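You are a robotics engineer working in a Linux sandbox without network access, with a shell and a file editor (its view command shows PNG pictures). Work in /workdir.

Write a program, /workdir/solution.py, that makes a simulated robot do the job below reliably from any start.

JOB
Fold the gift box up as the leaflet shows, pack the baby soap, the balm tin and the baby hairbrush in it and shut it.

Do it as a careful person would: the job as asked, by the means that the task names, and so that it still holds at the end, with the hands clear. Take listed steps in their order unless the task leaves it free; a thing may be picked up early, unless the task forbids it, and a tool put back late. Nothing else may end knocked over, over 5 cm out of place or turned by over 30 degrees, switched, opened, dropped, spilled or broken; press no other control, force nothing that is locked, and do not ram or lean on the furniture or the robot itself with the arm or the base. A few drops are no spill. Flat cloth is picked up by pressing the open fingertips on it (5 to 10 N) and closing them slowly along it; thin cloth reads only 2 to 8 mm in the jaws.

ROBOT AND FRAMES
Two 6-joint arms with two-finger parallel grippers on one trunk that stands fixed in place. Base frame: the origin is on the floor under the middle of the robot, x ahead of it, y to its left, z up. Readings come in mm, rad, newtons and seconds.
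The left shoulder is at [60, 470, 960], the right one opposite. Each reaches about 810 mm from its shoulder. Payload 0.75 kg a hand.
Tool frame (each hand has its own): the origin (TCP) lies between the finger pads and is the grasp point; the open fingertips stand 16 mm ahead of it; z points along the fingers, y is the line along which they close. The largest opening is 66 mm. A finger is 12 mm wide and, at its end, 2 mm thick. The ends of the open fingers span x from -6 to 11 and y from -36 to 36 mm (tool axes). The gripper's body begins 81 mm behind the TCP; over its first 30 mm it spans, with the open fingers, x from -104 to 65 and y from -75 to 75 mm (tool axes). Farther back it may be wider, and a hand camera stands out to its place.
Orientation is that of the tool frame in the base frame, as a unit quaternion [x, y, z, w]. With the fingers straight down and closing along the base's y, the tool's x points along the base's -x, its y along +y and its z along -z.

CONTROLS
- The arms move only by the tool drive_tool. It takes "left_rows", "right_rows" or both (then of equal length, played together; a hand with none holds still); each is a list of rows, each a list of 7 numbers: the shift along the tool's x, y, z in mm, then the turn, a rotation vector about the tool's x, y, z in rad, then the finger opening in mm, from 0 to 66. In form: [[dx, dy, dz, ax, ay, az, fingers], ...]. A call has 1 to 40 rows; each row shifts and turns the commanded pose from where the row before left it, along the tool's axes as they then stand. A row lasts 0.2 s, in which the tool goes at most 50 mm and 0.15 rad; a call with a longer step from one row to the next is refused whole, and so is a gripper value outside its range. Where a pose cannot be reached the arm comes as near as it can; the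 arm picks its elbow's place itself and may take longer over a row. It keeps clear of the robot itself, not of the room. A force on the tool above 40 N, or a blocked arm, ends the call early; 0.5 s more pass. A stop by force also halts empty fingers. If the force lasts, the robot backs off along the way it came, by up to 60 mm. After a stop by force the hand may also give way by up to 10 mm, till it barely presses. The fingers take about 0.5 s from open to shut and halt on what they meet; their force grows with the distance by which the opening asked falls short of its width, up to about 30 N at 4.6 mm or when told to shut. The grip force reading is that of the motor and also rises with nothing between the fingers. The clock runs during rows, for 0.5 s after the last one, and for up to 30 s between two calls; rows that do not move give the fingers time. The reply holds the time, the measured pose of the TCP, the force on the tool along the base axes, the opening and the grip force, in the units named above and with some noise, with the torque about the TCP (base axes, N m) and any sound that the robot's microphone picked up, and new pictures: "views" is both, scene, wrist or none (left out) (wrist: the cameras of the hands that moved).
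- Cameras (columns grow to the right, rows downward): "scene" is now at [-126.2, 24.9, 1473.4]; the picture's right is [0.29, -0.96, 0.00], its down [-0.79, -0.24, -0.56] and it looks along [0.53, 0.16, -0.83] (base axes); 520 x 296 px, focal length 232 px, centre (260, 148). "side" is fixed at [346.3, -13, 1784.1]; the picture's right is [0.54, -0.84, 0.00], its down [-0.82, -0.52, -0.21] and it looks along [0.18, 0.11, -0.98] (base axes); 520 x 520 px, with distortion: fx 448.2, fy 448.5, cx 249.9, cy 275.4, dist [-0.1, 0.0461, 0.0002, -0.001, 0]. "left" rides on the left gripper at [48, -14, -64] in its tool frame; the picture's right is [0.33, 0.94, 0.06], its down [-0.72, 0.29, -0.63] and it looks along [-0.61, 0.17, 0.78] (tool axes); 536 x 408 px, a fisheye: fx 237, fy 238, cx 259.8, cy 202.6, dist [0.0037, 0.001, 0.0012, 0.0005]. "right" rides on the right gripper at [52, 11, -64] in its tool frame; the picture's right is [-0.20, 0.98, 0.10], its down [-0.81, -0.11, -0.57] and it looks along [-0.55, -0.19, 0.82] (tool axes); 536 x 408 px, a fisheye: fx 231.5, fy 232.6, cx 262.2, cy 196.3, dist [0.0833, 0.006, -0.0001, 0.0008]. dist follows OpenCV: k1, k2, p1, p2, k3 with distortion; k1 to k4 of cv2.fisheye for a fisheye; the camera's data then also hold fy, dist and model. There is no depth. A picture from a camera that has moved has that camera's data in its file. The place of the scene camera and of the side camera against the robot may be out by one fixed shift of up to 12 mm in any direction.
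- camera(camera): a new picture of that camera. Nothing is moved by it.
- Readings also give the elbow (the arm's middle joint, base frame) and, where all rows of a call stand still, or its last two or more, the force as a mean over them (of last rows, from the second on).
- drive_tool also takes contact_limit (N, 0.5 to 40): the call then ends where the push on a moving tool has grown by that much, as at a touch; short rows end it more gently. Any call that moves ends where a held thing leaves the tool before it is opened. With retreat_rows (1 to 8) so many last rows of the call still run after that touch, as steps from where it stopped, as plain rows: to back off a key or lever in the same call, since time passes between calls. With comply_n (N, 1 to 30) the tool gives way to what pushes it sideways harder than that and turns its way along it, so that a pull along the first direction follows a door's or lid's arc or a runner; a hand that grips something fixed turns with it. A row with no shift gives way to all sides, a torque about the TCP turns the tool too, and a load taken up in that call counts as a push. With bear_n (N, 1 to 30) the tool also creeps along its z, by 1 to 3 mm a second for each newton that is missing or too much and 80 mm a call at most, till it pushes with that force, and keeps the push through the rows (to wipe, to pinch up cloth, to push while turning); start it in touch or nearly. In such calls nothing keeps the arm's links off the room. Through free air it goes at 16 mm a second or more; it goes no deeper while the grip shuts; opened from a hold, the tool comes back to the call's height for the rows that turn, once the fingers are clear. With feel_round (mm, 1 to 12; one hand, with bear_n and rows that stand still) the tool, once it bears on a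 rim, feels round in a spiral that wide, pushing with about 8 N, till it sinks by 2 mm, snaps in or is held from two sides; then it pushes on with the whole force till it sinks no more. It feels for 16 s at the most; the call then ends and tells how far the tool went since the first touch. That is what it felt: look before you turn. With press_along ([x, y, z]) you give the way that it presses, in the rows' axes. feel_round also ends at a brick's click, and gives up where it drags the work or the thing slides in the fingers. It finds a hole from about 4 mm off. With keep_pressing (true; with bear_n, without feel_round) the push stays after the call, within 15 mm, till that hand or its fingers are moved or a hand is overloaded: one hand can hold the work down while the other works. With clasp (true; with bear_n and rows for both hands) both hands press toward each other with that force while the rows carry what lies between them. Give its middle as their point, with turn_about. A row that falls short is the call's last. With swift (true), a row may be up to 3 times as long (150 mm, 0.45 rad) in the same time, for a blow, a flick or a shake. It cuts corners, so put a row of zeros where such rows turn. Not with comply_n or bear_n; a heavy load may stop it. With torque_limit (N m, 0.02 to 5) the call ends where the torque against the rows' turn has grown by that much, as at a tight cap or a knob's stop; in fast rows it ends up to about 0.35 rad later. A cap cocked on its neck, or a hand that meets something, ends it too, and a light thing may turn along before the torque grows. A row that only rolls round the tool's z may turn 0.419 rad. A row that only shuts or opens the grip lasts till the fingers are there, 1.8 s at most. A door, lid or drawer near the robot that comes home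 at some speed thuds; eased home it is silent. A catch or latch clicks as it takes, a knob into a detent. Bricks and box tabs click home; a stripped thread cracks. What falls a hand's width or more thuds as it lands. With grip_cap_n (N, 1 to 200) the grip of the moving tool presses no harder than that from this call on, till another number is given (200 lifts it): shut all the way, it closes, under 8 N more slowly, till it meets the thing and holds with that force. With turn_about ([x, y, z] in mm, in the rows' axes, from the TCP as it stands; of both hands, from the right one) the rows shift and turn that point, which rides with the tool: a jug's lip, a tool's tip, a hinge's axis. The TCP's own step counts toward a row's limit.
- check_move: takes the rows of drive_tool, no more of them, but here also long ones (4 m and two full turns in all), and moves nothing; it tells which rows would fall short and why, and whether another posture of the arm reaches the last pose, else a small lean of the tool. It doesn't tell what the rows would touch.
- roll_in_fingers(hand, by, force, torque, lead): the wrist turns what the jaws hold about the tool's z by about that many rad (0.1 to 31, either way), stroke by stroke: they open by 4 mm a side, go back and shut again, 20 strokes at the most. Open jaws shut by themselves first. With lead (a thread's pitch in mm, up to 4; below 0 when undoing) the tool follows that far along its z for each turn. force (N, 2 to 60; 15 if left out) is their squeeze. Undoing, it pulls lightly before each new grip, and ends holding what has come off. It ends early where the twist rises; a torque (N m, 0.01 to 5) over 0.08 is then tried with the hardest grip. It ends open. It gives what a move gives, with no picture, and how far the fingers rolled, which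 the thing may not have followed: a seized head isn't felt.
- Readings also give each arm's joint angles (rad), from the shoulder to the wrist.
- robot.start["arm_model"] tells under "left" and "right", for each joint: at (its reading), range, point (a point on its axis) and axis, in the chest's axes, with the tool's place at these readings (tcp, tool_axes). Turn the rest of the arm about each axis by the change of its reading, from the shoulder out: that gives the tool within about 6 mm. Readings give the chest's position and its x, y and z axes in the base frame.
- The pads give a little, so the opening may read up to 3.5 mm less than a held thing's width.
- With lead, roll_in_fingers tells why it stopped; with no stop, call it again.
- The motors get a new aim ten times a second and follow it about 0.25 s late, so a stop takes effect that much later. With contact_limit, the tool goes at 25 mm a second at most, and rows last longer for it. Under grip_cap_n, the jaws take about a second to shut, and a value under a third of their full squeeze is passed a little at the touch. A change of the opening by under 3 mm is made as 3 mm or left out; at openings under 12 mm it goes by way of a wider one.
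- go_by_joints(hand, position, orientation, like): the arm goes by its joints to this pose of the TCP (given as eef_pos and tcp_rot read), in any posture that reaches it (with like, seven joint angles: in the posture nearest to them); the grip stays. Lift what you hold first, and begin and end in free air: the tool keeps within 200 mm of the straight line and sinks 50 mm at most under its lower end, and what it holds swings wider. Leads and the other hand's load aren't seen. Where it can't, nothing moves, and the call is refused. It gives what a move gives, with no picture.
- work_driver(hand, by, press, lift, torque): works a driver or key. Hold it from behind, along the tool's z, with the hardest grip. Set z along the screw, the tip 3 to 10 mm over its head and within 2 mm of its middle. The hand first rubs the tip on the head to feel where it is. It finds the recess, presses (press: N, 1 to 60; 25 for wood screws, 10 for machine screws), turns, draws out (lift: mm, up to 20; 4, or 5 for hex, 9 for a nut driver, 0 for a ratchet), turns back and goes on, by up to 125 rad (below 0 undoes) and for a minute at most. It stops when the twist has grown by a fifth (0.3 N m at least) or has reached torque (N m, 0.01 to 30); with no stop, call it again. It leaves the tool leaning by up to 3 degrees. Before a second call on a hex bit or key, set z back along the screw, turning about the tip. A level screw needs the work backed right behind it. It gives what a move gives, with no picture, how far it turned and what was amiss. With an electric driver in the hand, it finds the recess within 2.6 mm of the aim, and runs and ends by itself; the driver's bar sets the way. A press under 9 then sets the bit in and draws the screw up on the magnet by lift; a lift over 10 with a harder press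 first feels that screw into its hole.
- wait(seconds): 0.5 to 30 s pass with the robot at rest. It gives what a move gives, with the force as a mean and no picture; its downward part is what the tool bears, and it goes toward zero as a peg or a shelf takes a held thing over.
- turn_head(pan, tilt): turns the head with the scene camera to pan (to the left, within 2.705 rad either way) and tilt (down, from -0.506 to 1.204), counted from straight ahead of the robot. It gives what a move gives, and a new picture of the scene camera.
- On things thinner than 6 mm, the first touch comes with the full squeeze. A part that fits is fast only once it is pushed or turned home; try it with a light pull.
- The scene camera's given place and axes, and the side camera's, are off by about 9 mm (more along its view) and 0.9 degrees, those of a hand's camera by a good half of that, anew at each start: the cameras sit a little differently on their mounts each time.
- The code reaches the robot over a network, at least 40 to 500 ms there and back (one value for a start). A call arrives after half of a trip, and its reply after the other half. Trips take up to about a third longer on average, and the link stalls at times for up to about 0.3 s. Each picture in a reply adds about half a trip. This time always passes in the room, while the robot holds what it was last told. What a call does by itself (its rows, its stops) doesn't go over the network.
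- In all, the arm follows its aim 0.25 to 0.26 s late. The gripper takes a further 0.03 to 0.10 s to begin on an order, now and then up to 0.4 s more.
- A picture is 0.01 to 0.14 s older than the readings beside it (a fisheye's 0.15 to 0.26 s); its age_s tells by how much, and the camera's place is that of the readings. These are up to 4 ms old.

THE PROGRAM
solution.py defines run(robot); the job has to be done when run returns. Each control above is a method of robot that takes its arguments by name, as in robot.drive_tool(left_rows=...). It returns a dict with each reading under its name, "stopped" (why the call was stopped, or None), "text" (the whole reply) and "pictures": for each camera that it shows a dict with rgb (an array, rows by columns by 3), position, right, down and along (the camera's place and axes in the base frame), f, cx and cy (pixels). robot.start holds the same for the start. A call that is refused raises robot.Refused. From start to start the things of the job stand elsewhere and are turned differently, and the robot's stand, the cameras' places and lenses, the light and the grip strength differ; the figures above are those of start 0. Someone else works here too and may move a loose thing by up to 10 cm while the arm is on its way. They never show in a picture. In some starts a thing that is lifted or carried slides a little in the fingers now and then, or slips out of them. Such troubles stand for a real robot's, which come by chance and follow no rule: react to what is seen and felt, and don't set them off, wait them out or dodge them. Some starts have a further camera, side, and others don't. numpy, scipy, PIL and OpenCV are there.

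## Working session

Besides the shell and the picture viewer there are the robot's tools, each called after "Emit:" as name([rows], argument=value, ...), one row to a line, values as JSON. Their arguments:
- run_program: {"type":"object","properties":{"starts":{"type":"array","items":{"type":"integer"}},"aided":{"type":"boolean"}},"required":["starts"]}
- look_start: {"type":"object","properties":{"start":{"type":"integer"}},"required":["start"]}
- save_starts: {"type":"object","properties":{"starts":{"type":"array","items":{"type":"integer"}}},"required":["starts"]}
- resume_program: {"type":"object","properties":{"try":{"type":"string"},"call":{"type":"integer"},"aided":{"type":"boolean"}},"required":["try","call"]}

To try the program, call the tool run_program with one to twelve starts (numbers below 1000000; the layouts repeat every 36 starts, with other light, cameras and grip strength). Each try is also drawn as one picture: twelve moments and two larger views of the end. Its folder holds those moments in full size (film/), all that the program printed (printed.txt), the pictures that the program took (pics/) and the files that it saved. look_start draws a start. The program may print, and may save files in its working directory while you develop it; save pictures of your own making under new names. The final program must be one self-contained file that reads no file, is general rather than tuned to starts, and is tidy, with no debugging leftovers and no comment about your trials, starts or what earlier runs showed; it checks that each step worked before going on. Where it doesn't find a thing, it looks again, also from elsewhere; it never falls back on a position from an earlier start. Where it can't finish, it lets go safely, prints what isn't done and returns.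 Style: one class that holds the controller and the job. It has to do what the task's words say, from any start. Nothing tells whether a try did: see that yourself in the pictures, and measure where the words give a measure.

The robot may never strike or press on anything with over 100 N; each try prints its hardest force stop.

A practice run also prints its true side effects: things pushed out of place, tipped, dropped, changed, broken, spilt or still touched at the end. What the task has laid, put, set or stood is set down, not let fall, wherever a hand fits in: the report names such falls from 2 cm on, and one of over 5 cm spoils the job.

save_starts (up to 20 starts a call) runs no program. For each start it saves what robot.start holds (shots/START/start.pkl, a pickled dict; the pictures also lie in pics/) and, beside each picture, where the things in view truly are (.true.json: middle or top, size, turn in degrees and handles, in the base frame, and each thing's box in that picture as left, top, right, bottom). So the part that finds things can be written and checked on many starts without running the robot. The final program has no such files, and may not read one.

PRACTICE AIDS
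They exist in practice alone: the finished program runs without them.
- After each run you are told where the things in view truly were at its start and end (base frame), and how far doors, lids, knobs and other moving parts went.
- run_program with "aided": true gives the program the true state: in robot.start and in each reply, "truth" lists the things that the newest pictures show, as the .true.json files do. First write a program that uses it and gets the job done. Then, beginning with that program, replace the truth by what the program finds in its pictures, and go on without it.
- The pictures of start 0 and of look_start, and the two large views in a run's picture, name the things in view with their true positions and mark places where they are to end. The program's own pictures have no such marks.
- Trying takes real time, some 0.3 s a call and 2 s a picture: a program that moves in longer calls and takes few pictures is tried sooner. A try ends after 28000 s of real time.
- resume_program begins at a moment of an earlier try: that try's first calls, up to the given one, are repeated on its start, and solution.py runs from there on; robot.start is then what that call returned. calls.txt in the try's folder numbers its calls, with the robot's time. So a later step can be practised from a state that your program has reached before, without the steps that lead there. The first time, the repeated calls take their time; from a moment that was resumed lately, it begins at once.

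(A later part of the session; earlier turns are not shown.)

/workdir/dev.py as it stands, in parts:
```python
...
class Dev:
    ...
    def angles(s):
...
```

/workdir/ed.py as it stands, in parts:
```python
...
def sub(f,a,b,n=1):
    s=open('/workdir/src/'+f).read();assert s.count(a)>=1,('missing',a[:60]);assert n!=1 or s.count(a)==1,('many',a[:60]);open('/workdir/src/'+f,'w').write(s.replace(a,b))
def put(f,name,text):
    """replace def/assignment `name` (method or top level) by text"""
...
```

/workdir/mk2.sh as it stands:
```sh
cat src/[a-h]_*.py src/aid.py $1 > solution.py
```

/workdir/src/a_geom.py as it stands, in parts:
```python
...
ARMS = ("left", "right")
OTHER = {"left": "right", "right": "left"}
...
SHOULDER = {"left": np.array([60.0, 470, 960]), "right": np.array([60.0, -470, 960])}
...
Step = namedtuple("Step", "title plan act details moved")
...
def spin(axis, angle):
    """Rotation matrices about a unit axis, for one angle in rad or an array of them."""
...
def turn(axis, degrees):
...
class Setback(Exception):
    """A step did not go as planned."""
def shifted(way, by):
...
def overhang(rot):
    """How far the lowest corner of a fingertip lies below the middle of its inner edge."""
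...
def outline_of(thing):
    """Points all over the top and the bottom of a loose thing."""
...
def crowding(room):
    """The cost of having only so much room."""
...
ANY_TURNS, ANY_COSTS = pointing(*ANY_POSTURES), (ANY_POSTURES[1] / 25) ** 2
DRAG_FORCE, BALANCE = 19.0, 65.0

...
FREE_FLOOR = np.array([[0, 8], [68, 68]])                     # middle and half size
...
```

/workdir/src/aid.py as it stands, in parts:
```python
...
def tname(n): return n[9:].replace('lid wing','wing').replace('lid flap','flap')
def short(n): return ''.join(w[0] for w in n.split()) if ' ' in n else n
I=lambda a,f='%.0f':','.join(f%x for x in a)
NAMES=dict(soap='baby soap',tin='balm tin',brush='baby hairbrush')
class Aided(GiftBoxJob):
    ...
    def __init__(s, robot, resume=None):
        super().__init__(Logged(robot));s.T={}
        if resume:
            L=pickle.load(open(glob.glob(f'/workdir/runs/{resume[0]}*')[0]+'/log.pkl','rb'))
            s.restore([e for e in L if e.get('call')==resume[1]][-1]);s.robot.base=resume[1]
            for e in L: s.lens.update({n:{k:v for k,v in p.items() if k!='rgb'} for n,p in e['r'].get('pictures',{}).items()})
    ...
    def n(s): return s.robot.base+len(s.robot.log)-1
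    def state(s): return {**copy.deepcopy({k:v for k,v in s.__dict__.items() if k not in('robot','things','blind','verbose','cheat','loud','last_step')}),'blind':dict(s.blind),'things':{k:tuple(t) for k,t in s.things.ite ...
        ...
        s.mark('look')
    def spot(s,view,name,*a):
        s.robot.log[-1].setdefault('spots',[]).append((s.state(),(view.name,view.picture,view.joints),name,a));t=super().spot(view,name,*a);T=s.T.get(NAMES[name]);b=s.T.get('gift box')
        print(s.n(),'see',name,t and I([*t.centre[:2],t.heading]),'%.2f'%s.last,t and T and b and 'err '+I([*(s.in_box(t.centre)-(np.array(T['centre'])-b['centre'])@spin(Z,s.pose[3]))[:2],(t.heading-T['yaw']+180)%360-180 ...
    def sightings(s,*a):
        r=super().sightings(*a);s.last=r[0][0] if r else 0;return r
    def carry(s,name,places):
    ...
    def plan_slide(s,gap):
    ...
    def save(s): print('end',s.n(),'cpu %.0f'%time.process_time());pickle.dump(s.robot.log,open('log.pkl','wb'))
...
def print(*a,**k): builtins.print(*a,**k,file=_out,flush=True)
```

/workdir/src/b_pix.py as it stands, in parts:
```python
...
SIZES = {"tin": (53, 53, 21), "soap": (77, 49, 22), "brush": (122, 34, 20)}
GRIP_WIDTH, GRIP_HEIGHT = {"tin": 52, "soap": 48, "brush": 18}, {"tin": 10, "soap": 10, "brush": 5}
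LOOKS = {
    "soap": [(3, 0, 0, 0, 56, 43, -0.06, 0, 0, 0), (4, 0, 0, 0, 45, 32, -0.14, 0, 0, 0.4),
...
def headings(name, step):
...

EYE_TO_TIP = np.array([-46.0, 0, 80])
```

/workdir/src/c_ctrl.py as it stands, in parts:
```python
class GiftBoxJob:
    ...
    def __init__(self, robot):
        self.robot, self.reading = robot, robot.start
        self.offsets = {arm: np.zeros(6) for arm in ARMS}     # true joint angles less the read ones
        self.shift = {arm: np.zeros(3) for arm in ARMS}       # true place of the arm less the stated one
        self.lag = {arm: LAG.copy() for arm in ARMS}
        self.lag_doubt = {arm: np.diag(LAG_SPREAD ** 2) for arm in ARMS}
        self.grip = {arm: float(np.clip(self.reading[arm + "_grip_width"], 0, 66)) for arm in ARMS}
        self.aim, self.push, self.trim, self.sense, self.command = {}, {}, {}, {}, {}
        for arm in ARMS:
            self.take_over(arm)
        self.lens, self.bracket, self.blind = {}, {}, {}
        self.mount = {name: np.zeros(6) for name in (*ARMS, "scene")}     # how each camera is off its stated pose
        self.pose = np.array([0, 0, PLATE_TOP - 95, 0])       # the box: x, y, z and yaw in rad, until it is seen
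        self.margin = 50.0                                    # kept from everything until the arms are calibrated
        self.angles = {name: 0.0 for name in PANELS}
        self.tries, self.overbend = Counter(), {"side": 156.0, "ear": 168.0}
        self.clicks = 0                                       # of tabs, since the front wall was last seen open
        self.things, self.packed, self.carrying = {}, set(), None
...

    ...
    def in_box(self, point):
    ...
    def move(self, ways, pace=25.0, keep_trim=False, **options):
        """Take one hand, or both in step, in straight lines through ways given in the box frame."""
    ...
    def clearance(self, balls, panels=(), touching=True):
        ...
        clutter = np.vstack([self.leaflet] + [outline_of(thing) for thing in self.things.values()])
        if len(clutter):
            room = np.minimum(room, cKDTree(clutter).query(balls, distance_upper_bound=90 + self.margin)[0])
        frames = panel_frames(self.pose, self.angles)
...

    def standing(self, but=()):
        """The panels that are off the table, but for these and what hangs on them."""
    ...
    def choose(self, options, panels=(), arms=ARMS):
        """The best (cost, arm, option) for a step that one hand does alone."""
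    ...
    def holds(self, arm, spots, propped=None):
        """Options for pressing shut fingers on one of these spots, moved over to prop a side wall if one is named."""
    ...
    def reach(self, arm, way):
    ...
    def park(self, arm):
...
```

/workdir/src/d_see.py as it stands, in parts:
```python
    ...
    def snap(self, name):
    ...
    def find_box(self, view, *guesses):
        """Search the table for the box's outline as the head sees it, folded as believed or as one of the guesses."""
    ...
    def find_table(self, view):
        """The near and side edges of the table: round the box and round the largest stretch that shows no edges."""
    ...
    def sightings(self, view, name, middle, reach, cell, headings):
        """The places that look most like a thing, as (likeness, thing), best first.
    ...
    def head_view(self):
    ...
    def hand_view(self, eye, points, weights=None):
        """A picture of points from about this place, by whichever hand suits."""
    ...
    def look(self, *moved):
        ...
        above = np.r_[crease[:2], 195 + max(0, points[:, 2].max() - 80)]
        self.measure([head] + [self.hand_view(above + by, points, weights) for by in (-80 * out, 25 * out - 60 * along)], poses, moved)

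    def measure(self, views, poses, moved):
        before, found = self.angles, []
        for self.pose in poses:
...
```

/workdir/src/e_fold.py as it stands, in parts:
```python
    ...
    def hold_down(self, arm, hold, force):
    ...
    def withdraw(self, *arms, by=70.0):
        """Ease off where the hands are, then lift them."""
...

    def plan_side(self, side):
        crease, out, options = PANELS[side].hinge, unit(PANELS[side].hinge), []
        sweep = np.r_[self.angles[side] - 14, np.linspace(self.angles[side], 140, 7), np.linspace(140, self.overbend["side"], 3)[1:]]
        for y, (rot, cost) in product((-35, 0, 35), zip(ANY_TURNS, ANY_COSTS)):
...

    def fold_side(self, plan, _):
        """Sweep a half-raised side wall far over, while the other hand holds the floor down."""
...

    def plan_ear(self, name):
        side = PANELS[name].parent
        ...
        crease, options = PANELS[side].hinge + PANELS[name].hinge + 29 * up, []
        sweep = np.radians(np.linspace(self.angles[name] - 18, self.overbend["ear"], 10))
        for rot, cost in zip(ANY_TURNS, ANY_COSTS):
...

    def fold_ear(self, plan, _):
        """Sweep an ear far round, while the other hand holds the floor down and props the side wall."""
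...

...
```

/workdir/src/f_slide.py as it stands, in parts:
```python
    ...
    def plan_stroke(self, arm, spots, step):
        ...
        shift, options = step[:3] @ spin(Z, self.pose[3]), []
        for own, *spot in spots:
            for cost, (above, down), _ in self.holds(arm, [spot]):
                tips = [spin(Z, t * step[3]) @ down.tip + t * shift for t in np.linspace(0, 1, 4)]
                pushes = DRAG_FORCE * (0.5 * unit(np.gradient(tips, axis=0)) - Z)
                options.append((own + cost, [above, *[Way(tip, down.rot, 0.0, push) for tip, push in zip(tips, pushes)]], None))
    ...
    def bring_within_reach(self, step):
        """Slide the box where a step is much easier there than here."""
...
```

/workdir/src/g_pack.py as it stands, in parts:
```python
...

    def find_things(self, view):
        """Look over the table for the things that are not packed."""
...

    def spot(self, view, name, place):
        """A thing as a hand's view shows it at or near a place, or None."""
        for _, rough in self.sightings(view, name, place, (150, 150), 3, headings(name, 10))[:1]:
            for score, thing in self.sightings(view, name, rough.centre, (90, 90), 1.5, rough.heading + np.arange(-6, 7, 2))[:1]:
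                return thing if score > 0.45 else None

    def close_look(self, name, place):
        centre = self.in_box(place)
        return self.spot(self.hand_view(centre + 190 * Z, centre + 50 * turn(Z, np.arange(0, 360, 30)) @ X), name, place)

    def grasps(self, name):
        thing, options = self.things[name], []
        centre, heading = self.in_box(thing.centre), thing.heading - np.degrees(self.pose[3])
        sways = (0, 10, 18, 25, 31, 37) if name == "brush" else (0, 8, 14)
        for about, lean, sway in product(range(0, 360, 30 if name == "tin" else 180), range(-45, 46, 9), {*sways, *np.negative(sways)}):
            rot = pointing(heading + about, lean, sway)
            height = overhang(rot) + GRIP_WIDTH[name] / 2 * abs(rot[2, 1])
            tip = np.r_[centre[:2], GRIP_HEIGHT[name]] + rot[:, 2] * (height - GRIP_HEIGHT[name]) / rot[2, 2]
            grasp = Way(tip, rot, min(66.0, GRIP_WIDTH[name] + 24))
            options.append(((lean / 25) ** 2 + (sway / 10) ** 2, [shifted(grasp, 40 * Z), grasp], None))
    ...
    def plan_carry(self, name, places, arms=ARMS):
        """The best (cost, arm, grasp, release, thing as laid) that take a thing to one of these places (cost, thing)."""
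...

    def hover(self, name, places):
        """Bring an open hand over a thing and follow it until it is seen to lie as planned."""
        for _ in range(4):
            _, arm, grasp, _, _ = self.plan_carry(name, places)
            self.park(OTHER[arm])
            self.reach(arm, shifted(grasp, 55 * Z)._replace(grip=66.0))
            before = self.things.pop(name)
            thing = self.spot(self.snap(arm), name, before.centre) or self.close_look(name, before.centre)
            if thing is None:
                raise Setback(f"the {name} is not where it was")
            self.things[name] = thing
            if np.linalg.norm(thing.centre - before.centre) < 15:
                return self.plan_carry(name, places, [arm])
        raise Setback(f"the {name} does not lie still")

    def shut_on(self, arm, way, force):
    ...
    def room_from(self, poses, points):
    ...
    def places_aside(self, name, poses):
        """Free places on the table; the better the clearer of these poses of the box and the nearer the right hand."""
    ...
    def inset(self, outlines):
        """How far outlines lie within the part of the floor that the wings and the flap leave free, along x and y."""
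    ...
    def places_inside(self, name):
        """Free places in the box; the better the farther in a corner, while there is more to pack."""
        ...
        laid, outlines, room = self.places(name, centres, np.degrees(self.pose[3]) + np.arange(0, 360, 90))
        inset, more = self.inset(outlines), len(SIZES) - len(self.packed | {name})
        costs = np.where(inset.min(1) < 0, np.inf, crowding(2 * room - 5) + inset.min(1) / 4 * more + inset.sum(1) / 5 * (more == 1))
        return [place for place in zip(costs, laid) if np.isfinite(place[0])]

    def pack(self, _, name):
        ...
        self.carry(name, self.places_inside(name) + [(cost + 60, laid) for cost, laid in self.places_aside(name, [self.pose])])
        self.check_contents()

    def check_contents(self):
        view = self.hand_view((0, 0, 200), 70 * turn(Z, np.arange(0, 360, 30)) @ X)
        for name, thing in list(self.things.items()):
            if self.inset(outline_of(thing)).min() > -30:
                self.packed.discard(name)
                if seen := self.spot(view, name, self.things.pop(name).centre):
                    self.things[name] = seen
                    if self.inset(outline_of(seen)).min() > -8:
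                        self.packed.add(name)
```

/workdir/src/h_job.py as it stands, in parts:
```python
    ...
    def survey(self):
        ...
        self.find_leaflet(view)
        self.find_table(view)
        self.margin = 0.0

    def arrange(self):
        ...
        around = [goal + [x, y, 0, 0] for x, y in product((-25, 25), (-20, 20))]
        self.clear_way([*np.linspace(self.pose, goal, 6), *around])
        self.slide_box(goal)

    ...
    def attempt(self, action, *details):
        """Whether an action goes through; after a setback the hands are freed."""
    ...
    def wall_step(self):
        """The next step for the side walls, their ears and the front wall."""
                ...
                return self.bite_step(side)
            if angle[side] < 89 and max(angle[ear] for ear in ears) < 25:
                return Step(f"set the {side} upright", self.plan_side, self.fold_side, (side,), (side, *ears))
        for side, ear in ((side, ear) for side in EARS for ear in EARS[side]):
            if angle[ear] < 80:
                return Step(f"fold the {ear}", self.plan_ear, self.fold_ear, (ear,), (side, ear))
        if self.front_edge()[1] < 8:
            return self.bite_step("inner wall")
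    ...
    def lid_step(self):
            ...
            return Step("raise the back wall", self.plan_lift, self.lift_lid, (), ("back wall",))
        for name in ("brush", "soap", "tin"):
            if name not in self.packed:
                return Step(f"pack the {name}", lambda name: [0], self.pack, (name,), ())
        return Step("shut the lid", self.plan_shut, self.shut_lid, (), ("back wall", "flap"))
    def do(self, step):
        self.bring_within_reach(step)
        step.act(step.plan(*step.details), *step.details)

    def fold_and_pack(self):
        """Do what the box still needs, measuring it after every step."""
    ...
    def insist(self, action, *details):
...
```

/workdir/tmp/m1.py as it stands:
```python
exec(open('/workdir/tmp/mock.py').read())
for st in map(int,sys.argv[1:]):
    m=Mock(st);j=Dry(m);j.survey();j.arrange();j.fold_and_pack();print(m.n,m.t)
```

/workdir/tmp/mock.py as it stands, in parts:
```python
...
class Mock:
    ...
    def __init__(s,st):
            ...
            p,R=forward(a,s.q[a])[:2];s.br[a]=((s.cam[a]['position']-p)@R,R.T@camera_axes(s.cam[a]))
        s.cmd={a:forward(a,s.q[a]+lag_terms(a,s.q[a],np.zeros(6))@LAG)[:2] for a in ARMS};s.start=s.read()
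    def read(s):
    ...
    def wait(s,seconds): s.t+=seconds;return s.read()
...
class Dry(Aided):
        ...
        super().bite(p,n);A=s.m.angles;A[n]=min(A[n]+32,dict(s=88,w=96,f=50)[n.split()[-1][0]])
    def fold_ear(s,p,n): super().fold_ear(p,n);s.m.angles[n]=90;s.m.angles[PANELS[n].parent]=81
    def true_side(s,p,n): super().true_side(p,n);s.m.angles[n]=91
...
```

```bash
cd /workdir && export OMP_NUM_THREADS=1 && cat > tmp/e1.py <<'E'
import sys;sys.path.insert(0,'/workdir')
from ed import *
G='g_pack.py'
put(G,'find_things','''
    def overview(self, view, name):
        return self.sightings(view, name, np.array([480, 0, self.pose[2]]), (300, 620), 4, headings(name, 15))

    def find_things(self, view):
        """Look over the table for the things that are not packed."""
        for name in SIZES:
            for score, thing in self.overview(view, name)[:1] if name not in self.packed else ():
                if score > 0.5 or name not in self.things:
                    self.things[name] = thing
''')
put(G,'spot','''
    def spot(self, view, name, place):
        """Whether a hand's view shows a thing at or near a place. The thing is then known as seen there."""
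        self.things.pop(name, None)
        for _, rough in self.sightings(view, name, place, (150, 150), 3, headings(name, 10))[:1]:
            for score, thing in self.sightings(view, name, rough.centre, (90, 90), 1.5, rough.heading + np.arange(-6, 7, 2))[:1]:
                if score > 0.5:
                    self.things[name] = thing
        return name in self.things
''')
put(G,'close_look','''
    def close_look(self, name, place):
        centre = self.in_box(place)
        if not self.spot(self.hand_view(centre + 190 * Z, centre + 50 * RING), name, place):
            raise Setback(f"no {name} is seen at {place[:2].round()}")

    def search(self, name, *places):
        """Look closely for a thing: at these places, where the head sees something like it, and in and round the box."""
        likely = [thing.centre for _, thing in self.overview(self.head_view(), name)[:2]]
        hidden = self.pose[:3] + np.array(list(product((0, 170, -170), (0, 230), [10]))) @ spin(Z, self.pose[3]).T
        if not any(self.attempt(self.close_look, name, place) for place in (*places, *likely, *hidden)):
            raise Setback(f"the {name} is not to be found")
''')
put(G,'hover','''
    def hover(self, name, places):
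        """Bring an open hand over a thing and follow it until it is seen to lie as planned."""
        for _ in range(4):
            _, arm, grasp, _, _ = self.plan_carry(name, places)
            self.park(OTHER[arm])
            self.reach(arm, shifted(grasp, 55 * Z)._replace(grip=66.0))
            before = self.things[name].centre
            if not self.spot(self.snap(arm), name, before):
                self.search(name, before)
            if np.linalg.norm(self.things[name].centre - before) < 15:
                self.park(OTHER[arm])
                return self.plan_carry(name, places, [arm])
        raise Setback(f"the {name} does not lie still")
''')
put(G,'clear_way','''
    def clear_way(self, poses, room=14):
        """Put aside what would lie close to the box in these poses."""
        for _ in range(8):
            in_way = [name for name, thing in self.things.items()
                      if name not in self.packed and self.room_from(poses, outline_of(thing)) < room]
            if not in_way:
                return
            name = min(in_way, key=lambda name: self.things[name].centre[1])
            self.attempt(self.carry, name, self.places_aside(name, poses))
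            self.find_things(self.head_view())
        raise Setback("there is no room for the box")
''')
sub(G,'''        inset, more = self.inset(outlines), len(SIZES) - len(self.packed | {name})
        costs = np.where(inset.min(1) < 0, np.inf, crowding(2 * room - 5) + inset.min(1) / 4 * more + inset.sum(1) / 5 * (more == 1))
''','''        inset, more = self.inset(outlines), len(SIZES) - len(self.packed | {name})
        costs = np.where(inset.min(1) < 0, np.inf, crowding(2 * room - 5) + more * inset.sum(1) / 4)
''')
put(G,'pack','''
    def plan_pack(self, _):
        return self.choose(self.holds("right", FREE_FLOOR[:1]), self.standing(), ["right"])

    def pack(self, _, name):
        """Take a thing into the box, or nearer to the right hand where no hand reaches both."""
        if name not in self.things:
            self.search(name)
        self.carry(name, self.places_inside(name) + [(cost + 60, laid) for cost, laid in self.places_aside(name, [self.pose])])
''')
put(G,'check_contents','''
    def check_contents(self):
        """See whether the things that should be in the open box lie well there."""
        inside = [name for name, thing in self.things.items() if name in self.packed or self.inset(outline_of(thing)).min() > -30]
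        if inside and self.angles["back wall"] + self.angles["lid"] < 70:
            view = self.hand_view(200 * Z, 70 * RING)
            self.things = {name: thing for name, thing in self.things.items() if name not in inside}
            self.packed = {name for name in PACKING_ORDER if name in inside and self.spot(view, name, self.pose[:3])
                           and self.inset(outline_of(self.things[name])).min() > -8}
''')
sub('b_pix.py','GRIP_WIDTH, GRIP_HEIGHT = {"tin": 52, "soap": 48, "brush": 18}, {"tin": 10, "soap": 10, "brush": 5}',
 'GRIP_WIDTH, GRIP_HEIGHT = {"tin": 52, "soap": 48, "brush": 18}, {"tin": 10, "soap": 10, "brush": 5}\nPACKING_ORDER = ("brush", "soap", "tin")')
sub('b_pix.py','EYE_TO_TIP = np.array([-46.0, 0, 80])','EYE_TO_TIP = np.array([-46.0, 0, 80])\nRING = turn(Z, np.arange(0, 360, 30)) @ X')
sub(G,"height = overhang(rot) + GRIP_WIDTH[name] / 2 * abs(rot[2, 1])","height = overhang(rot) + GRIP_WIDTH[name] / 2 * abs(rot[2, 1]) + 2.5 * (name != \"brush\")")
sub('d_see.py','''(-80 * out, 25 * out - 60 * along)], poses, moved)
''','''(-80 * out, 25 * out - 60 * along)], poses, moved)
        self.check_contents()
        self.find_things(head)
''')
sub('c_ctrl.py','''        if len(clutter):
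            room = np.minimum(room, cKDTree(clutter)''','''        room = np.minimum(room, cKDTree(clutter)''')
sub('c_ctrl.py','''self.tries, self.overbend = Counter(), {"side": 156.0, "ear": 168.0}''','self.tries = Counter()')
F='e_fold.py'
sub(F,'def plan_side(self, side):','def plan_side(self, side, overbend):');sub(F,'self.overbend["side"]','overbend')
sub(F,'def plan_ear(self, name):','def plan_ear(self, name, overbend):');sub(F,'self.overbend["ear"]','overbend')
sub(F,'def fold_side(self, plan, _):','def fold_side(self, plan, *_):');sub(F,'def fold_ear(self, plan, _):','def fold_ear(self, plan, *_):')
S='f_slide.py'
sub(S,'''        for own, *spot in spots:
''','''        for own, *spot in spots:
            force = np.interp(np.linalg.norm(spot - self.in_box(SHOULDER[arm])[:2]), (230, 380), (12, 19))   # stiff when drawn in
''')
sub(S,'pushes = DRAG_FORCE * (','pushes = force * (')
sub('a_geom.py','DRAG_FORCE, BALANCE = 19.0, 65.0','BALANCE = 65.0                                                # y of the flat box\'s centre of mass')
put(S,'slide_box','''
    def stroke(self, strokes):
        for arm, ways in strokes.items():
            self.hold_down(arm, ways[:2], -ways[1].push[2])
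        self.move({arm: ways[1:2] for arm, ways in strokes.items()})
        self.move({arm: ways[2:] for arm, ways in strokes.items()}, pace=6)
        self.withdraw(*strokes)

    def slide_box(self, goal):
        for within in range(12, 40, 4):
            self.clear_way(np.linspace(self.pose, goal, 6))
            self.attempt(self.stroke, self.plan_slide((goal - self.pose) * [1, 1, 0, 1]))
            view = self.head_view()
            self.find_box(view)
            self.find_things(view)
            if np.linalg.norm((goal - self.pose) * [1, 1, 0, 150]) < within:
                return
        raise Setback("the box does not slide as it should")
''')
H='h_job.py'
sub(H,'''        self.find_table(view)
''','''        self.find_table(view)
        self.find_things(self.head_view())
''')
sub(H,'''            if angle[side] < 89 and max(angle[ear] for ear in ears) < 25:
                return Step(f"set the {side} upright", self.plan_side, self.fold_side, (side,), (side, *ears))
        for side, ear in ((side, ear) for side in EARS for ear in EARS[side]):
            if angle[ear] < 80:
                return Step(f"fold the {ear}", self.plan_ear, self.fold_ear, (ear,), (side, ear))
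''','''            tries = self.tries[title := f"set the {side} upright"]
            if angle[side] < (95, 88, 86, 0)[tries] and max(angle[ear] for ear in ears) < 25:
                return Step(title, self.plan_side, self.fold_side, (side, 157 + 2 * tries), (side, *ears))
        for side, ear in ((side, ear) for side in EARS for ear in EARS[side]):
            tries = self.tries[title := f"fold the {ear}"]
            if angle[ear] < (86 if tries < 3 and angle["front wall"] < 30 else 72):
                return Step(title, self.plan_ear, self.fold_ear, (ear, 169 + 2 * tries), (side, ear))
''')
sub(H,'''        for name in ("brush", "soap", "tin"):
            if name not in self.packed:
                return Step(f"pack the {name}", lambda name: [0], self.pack, (name,), ())''','''        for name in PACKING_ORDER:
            if name not in self.packed:
                return Step(f"pack the {name}", self.plan_pack, self.pack, (name,), ())''')
sub(H,'''        self.bring_within_reach(step)
''','''        self.bring_within_reach(step)
        self.clear_way([self.pose], 20)
''')
open('/workdir/src/'+H,'a').write('''
    def work(self):
        """Do the job, or as much of it as can be done, and leave the hands clear."""
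        try:
            self.insist(self.survey)
            self.insist(self.arrange)
            self.insist(self.calibrate, 8, [150, 220])
            self.fold_and_pack()
            print("The box is folded, packed and shut.")
        except Setback as setback:
            left = ["fold the walls"] * bool(self.wall_step()) + [f"pack the {name}" for name in SIZES if name not in self.packed]
            print(f"Giving up: {setback}. Not done: {', '.join(left + ['shut the lid'])}.")
        for arm in ARMS:
            self.attempt(self.park, arm)
''')
A='aid.py'
put(A,'spot','''
    def spot(s,view,name,*a):
        s.robot.log[-1].setdefault('spots',[]).append((s.state(),(view.name,view.picture,view.joints),name,a));ok=super().spot(view,name,*a);t=s.things.get(name);T=s.T.get(NAMES[name]);b=s.T.get('gift box')
        print(s.n(),'see',name,t and I([*t.centre[:2],t.heading]),'%.2f'%s.last,t and T and b and 'err '+I([*(s.in_box(t.centre)-(np.array(T['centre'])-b['centre'])@spin(Z,s.pose[3]))[:2],(t.heading-T['yaw']+180)%360-180][:2+(name!='tin')]) or '');return ok
''')
E
python3 tmp/e1.py && sh mk2.sh x.py && python3 - <<'E'
s=open('/workdir/tmp/mock.py').read()
s=s.replace("    def fold_ear(s,p,n): super().fold_ear(p,n);","    def fold_side(s,p,n,o): super().fold_side(p,n,o);s.m.angles.update({n:92,**dict.fromkeys(EARS[n],-40)})\n    def fold_ear(s,p,n,o): super().fold_ear(p,n,o);")
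open('/workdir/tmp/mock.py','w').write(s)
open('/workdir/tmp/m1.py','w').write('''exec(open('/workdir/tmp/mock.py').read())
for st in map(int,sys.argv[1:]):
    m=Mock(st);j=Dry(m);j.work();print(m.n,m.t,time.process_time())
''')
E
time python3 tmp/m1.py 3 2>&1 | cut -c1-150
```

```text
Traceback (most recent call last):
  File "/workdir/tmp/m1.py", line 3, in <module>
    m=Mock(st);j=Dry(m);j.work();print(m.n,m.t,time.process_time())
                        ~~~~~~^^
  File "<string>", line 1788, in work
  File "<string>", line 1782, in insist
  File "<string>", line 1782, in <genexpr>
  File "<string>", line 1714, in attempt
  File "<string>", line 1680, in survey
KeyError: 'left'
real	0m1.389s
user	0m1.093s
sys	0m0.179s
```

```bash
cd /workdir && export OMP_NUM_THREADS=1 && sed -i 's/;s.start=s.read()$/;s.start=s.read();s.start["pictures"]=s.cam/' tmp/mock.py && time python3 tmp/m1.py 3 2>&1 | cut -c1-150
```

```text
34 cal 483,36,742,-6 err -4,-0,2 0.1,-0.1,0.3,-0.0,0.0,0.0 -1,-1,0 0.1,-0.1,0.2,0.1,0.1,0.2 -0,1,0 cpu 4
39 see tin 302,-158,-6 0.75 err 1,1
50 laid tin 390,-370,0
53 slide from 483,36,742,-6 gap -83,-56,0,-9 l(0,280)75 r(0,-170)120
122 cal 403,-21,743,-15 err -1,-0,3 -0.1,0.0,0.0,0.0,0.1,-0.1 -1,-2,0 -0.2,-0.2,0.1,-0.0,0.1,-0.3 -2,2,-0 cpu 21
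128 right side 1 right: 137 look rs=32
147 right side 1 right: 156 look rs=64
170 set the right side upright 1 right: 180 look rs=92 rfe=-40 rbe=-39
186 left side 2 right: 195 look ls=32
205 left side 2 right: 214 look ls=64
228 set the left side upright 1 right: 238 look ls=92 lfe=-40 lbe=-40
250 right front ear 4 right: 260 look rs=81 rfe=90
271 right back ear 9 left: 281 look rs=81 rbe=88/90
293 left front ear 10 right: 303 look ls=81 lfe=90
314 left back ear 8 left: 324 look ls=82 lbe=87/90
330 inner wall 5 right: 339 look iw=33
356 raise the front wall 1 right: 366 look fw=51 iw=29/32
371 true the right side 0 left: 380 look rs=91 rbe=87/90
385 true the left side 0 left: 394 look ls=92 rfe=86/90 lbe=87/90
440 roll the inner wall in 4 right: 450 look fw=91 wt=87/78 iw=90/101
   ! 451 heard: click, click
   ! 452 heard: click, click
   ! 453 heard: click, click
   ! 454 heard: click, click
   ! 455 heard: click, click
   ! 456 heard: click, click
   ! 457 heard: click, click
   ! 458 heard: click, click
   ! 459 heard: click, click
459 press the tabs home 0 right: 468 look fw=90 wt=88/90 iw=90
475 right wing 4 left: 484 look rw=32
494 right wing 4 left: 503 look rw=64
514 right wing 4 left: 523 look rw=96
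529 left wing 0 left: 538 look lw=32
548 left wing 0 left: 557 look lw=64
568 left wing 0 left: 577 look lw=97
583 flap 0 left: 592 look flap=31
602 flap 0 left: 611 look flap=50
624 raise the back wall 1 left: 634 look bw=26
637 see brush 568,-261,192 0.62 err -0,-0,0
648 laid brush 397,-60,165
648 pack the brush 1 right: 657 look
660 see brush 396,-60,164 0.63 err -1,1,-1
663 see soap 309,-304,300 0.76 err -0,0,0
674 laid soap 381,22,255
674 pack the soap 2 right: 683 look
686 see brush 396,-60,164 0.63 err -1,1,-1
686 see soap 381,26,254 0.73 err -0,4,-1
689 see tin 392,-370,-4 0.76 err -0,1
700 laid tin 451,8,255
700 pack the tin 12 right: 709 look
712 see brush 396,-60,164 0.63 err -1,1,-1
712 see soap 381,26,254 0.72 err -0,4,-1
712 see tin 453,9,-6 0.75 err 2,3
736 shut the lid 4 left: 746 look bw=89 lid=97/93 lw=96/90 rw=96/90 flap=65/86
The box is folded, packed and shut.
748 1625.2000000000019 180.664561731
real	3m1.752s
user	3m0.085s
sys	0m0.652s
```

```bash
cd /workdir && cat > x.py <<'E'
def run(robot):
    j=Aided(robot);j.loud=['shut']
    try:
        j.work()
        for k in range(3):
            j.snap('scene');print('after',*[f"{short(tname(n))}={t['now']:.1f}" for n,t in sorted(j.T.items()) if 'now' in t and ('lid' in n or 'wall' in n)]);j.robot.wait(seconds=30)
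    except Exception:
        import traceback;print(traceback.format_exc()[-600:])
    j.save()
E
sh mk2.sh x.py
```

```text
(no output)
```

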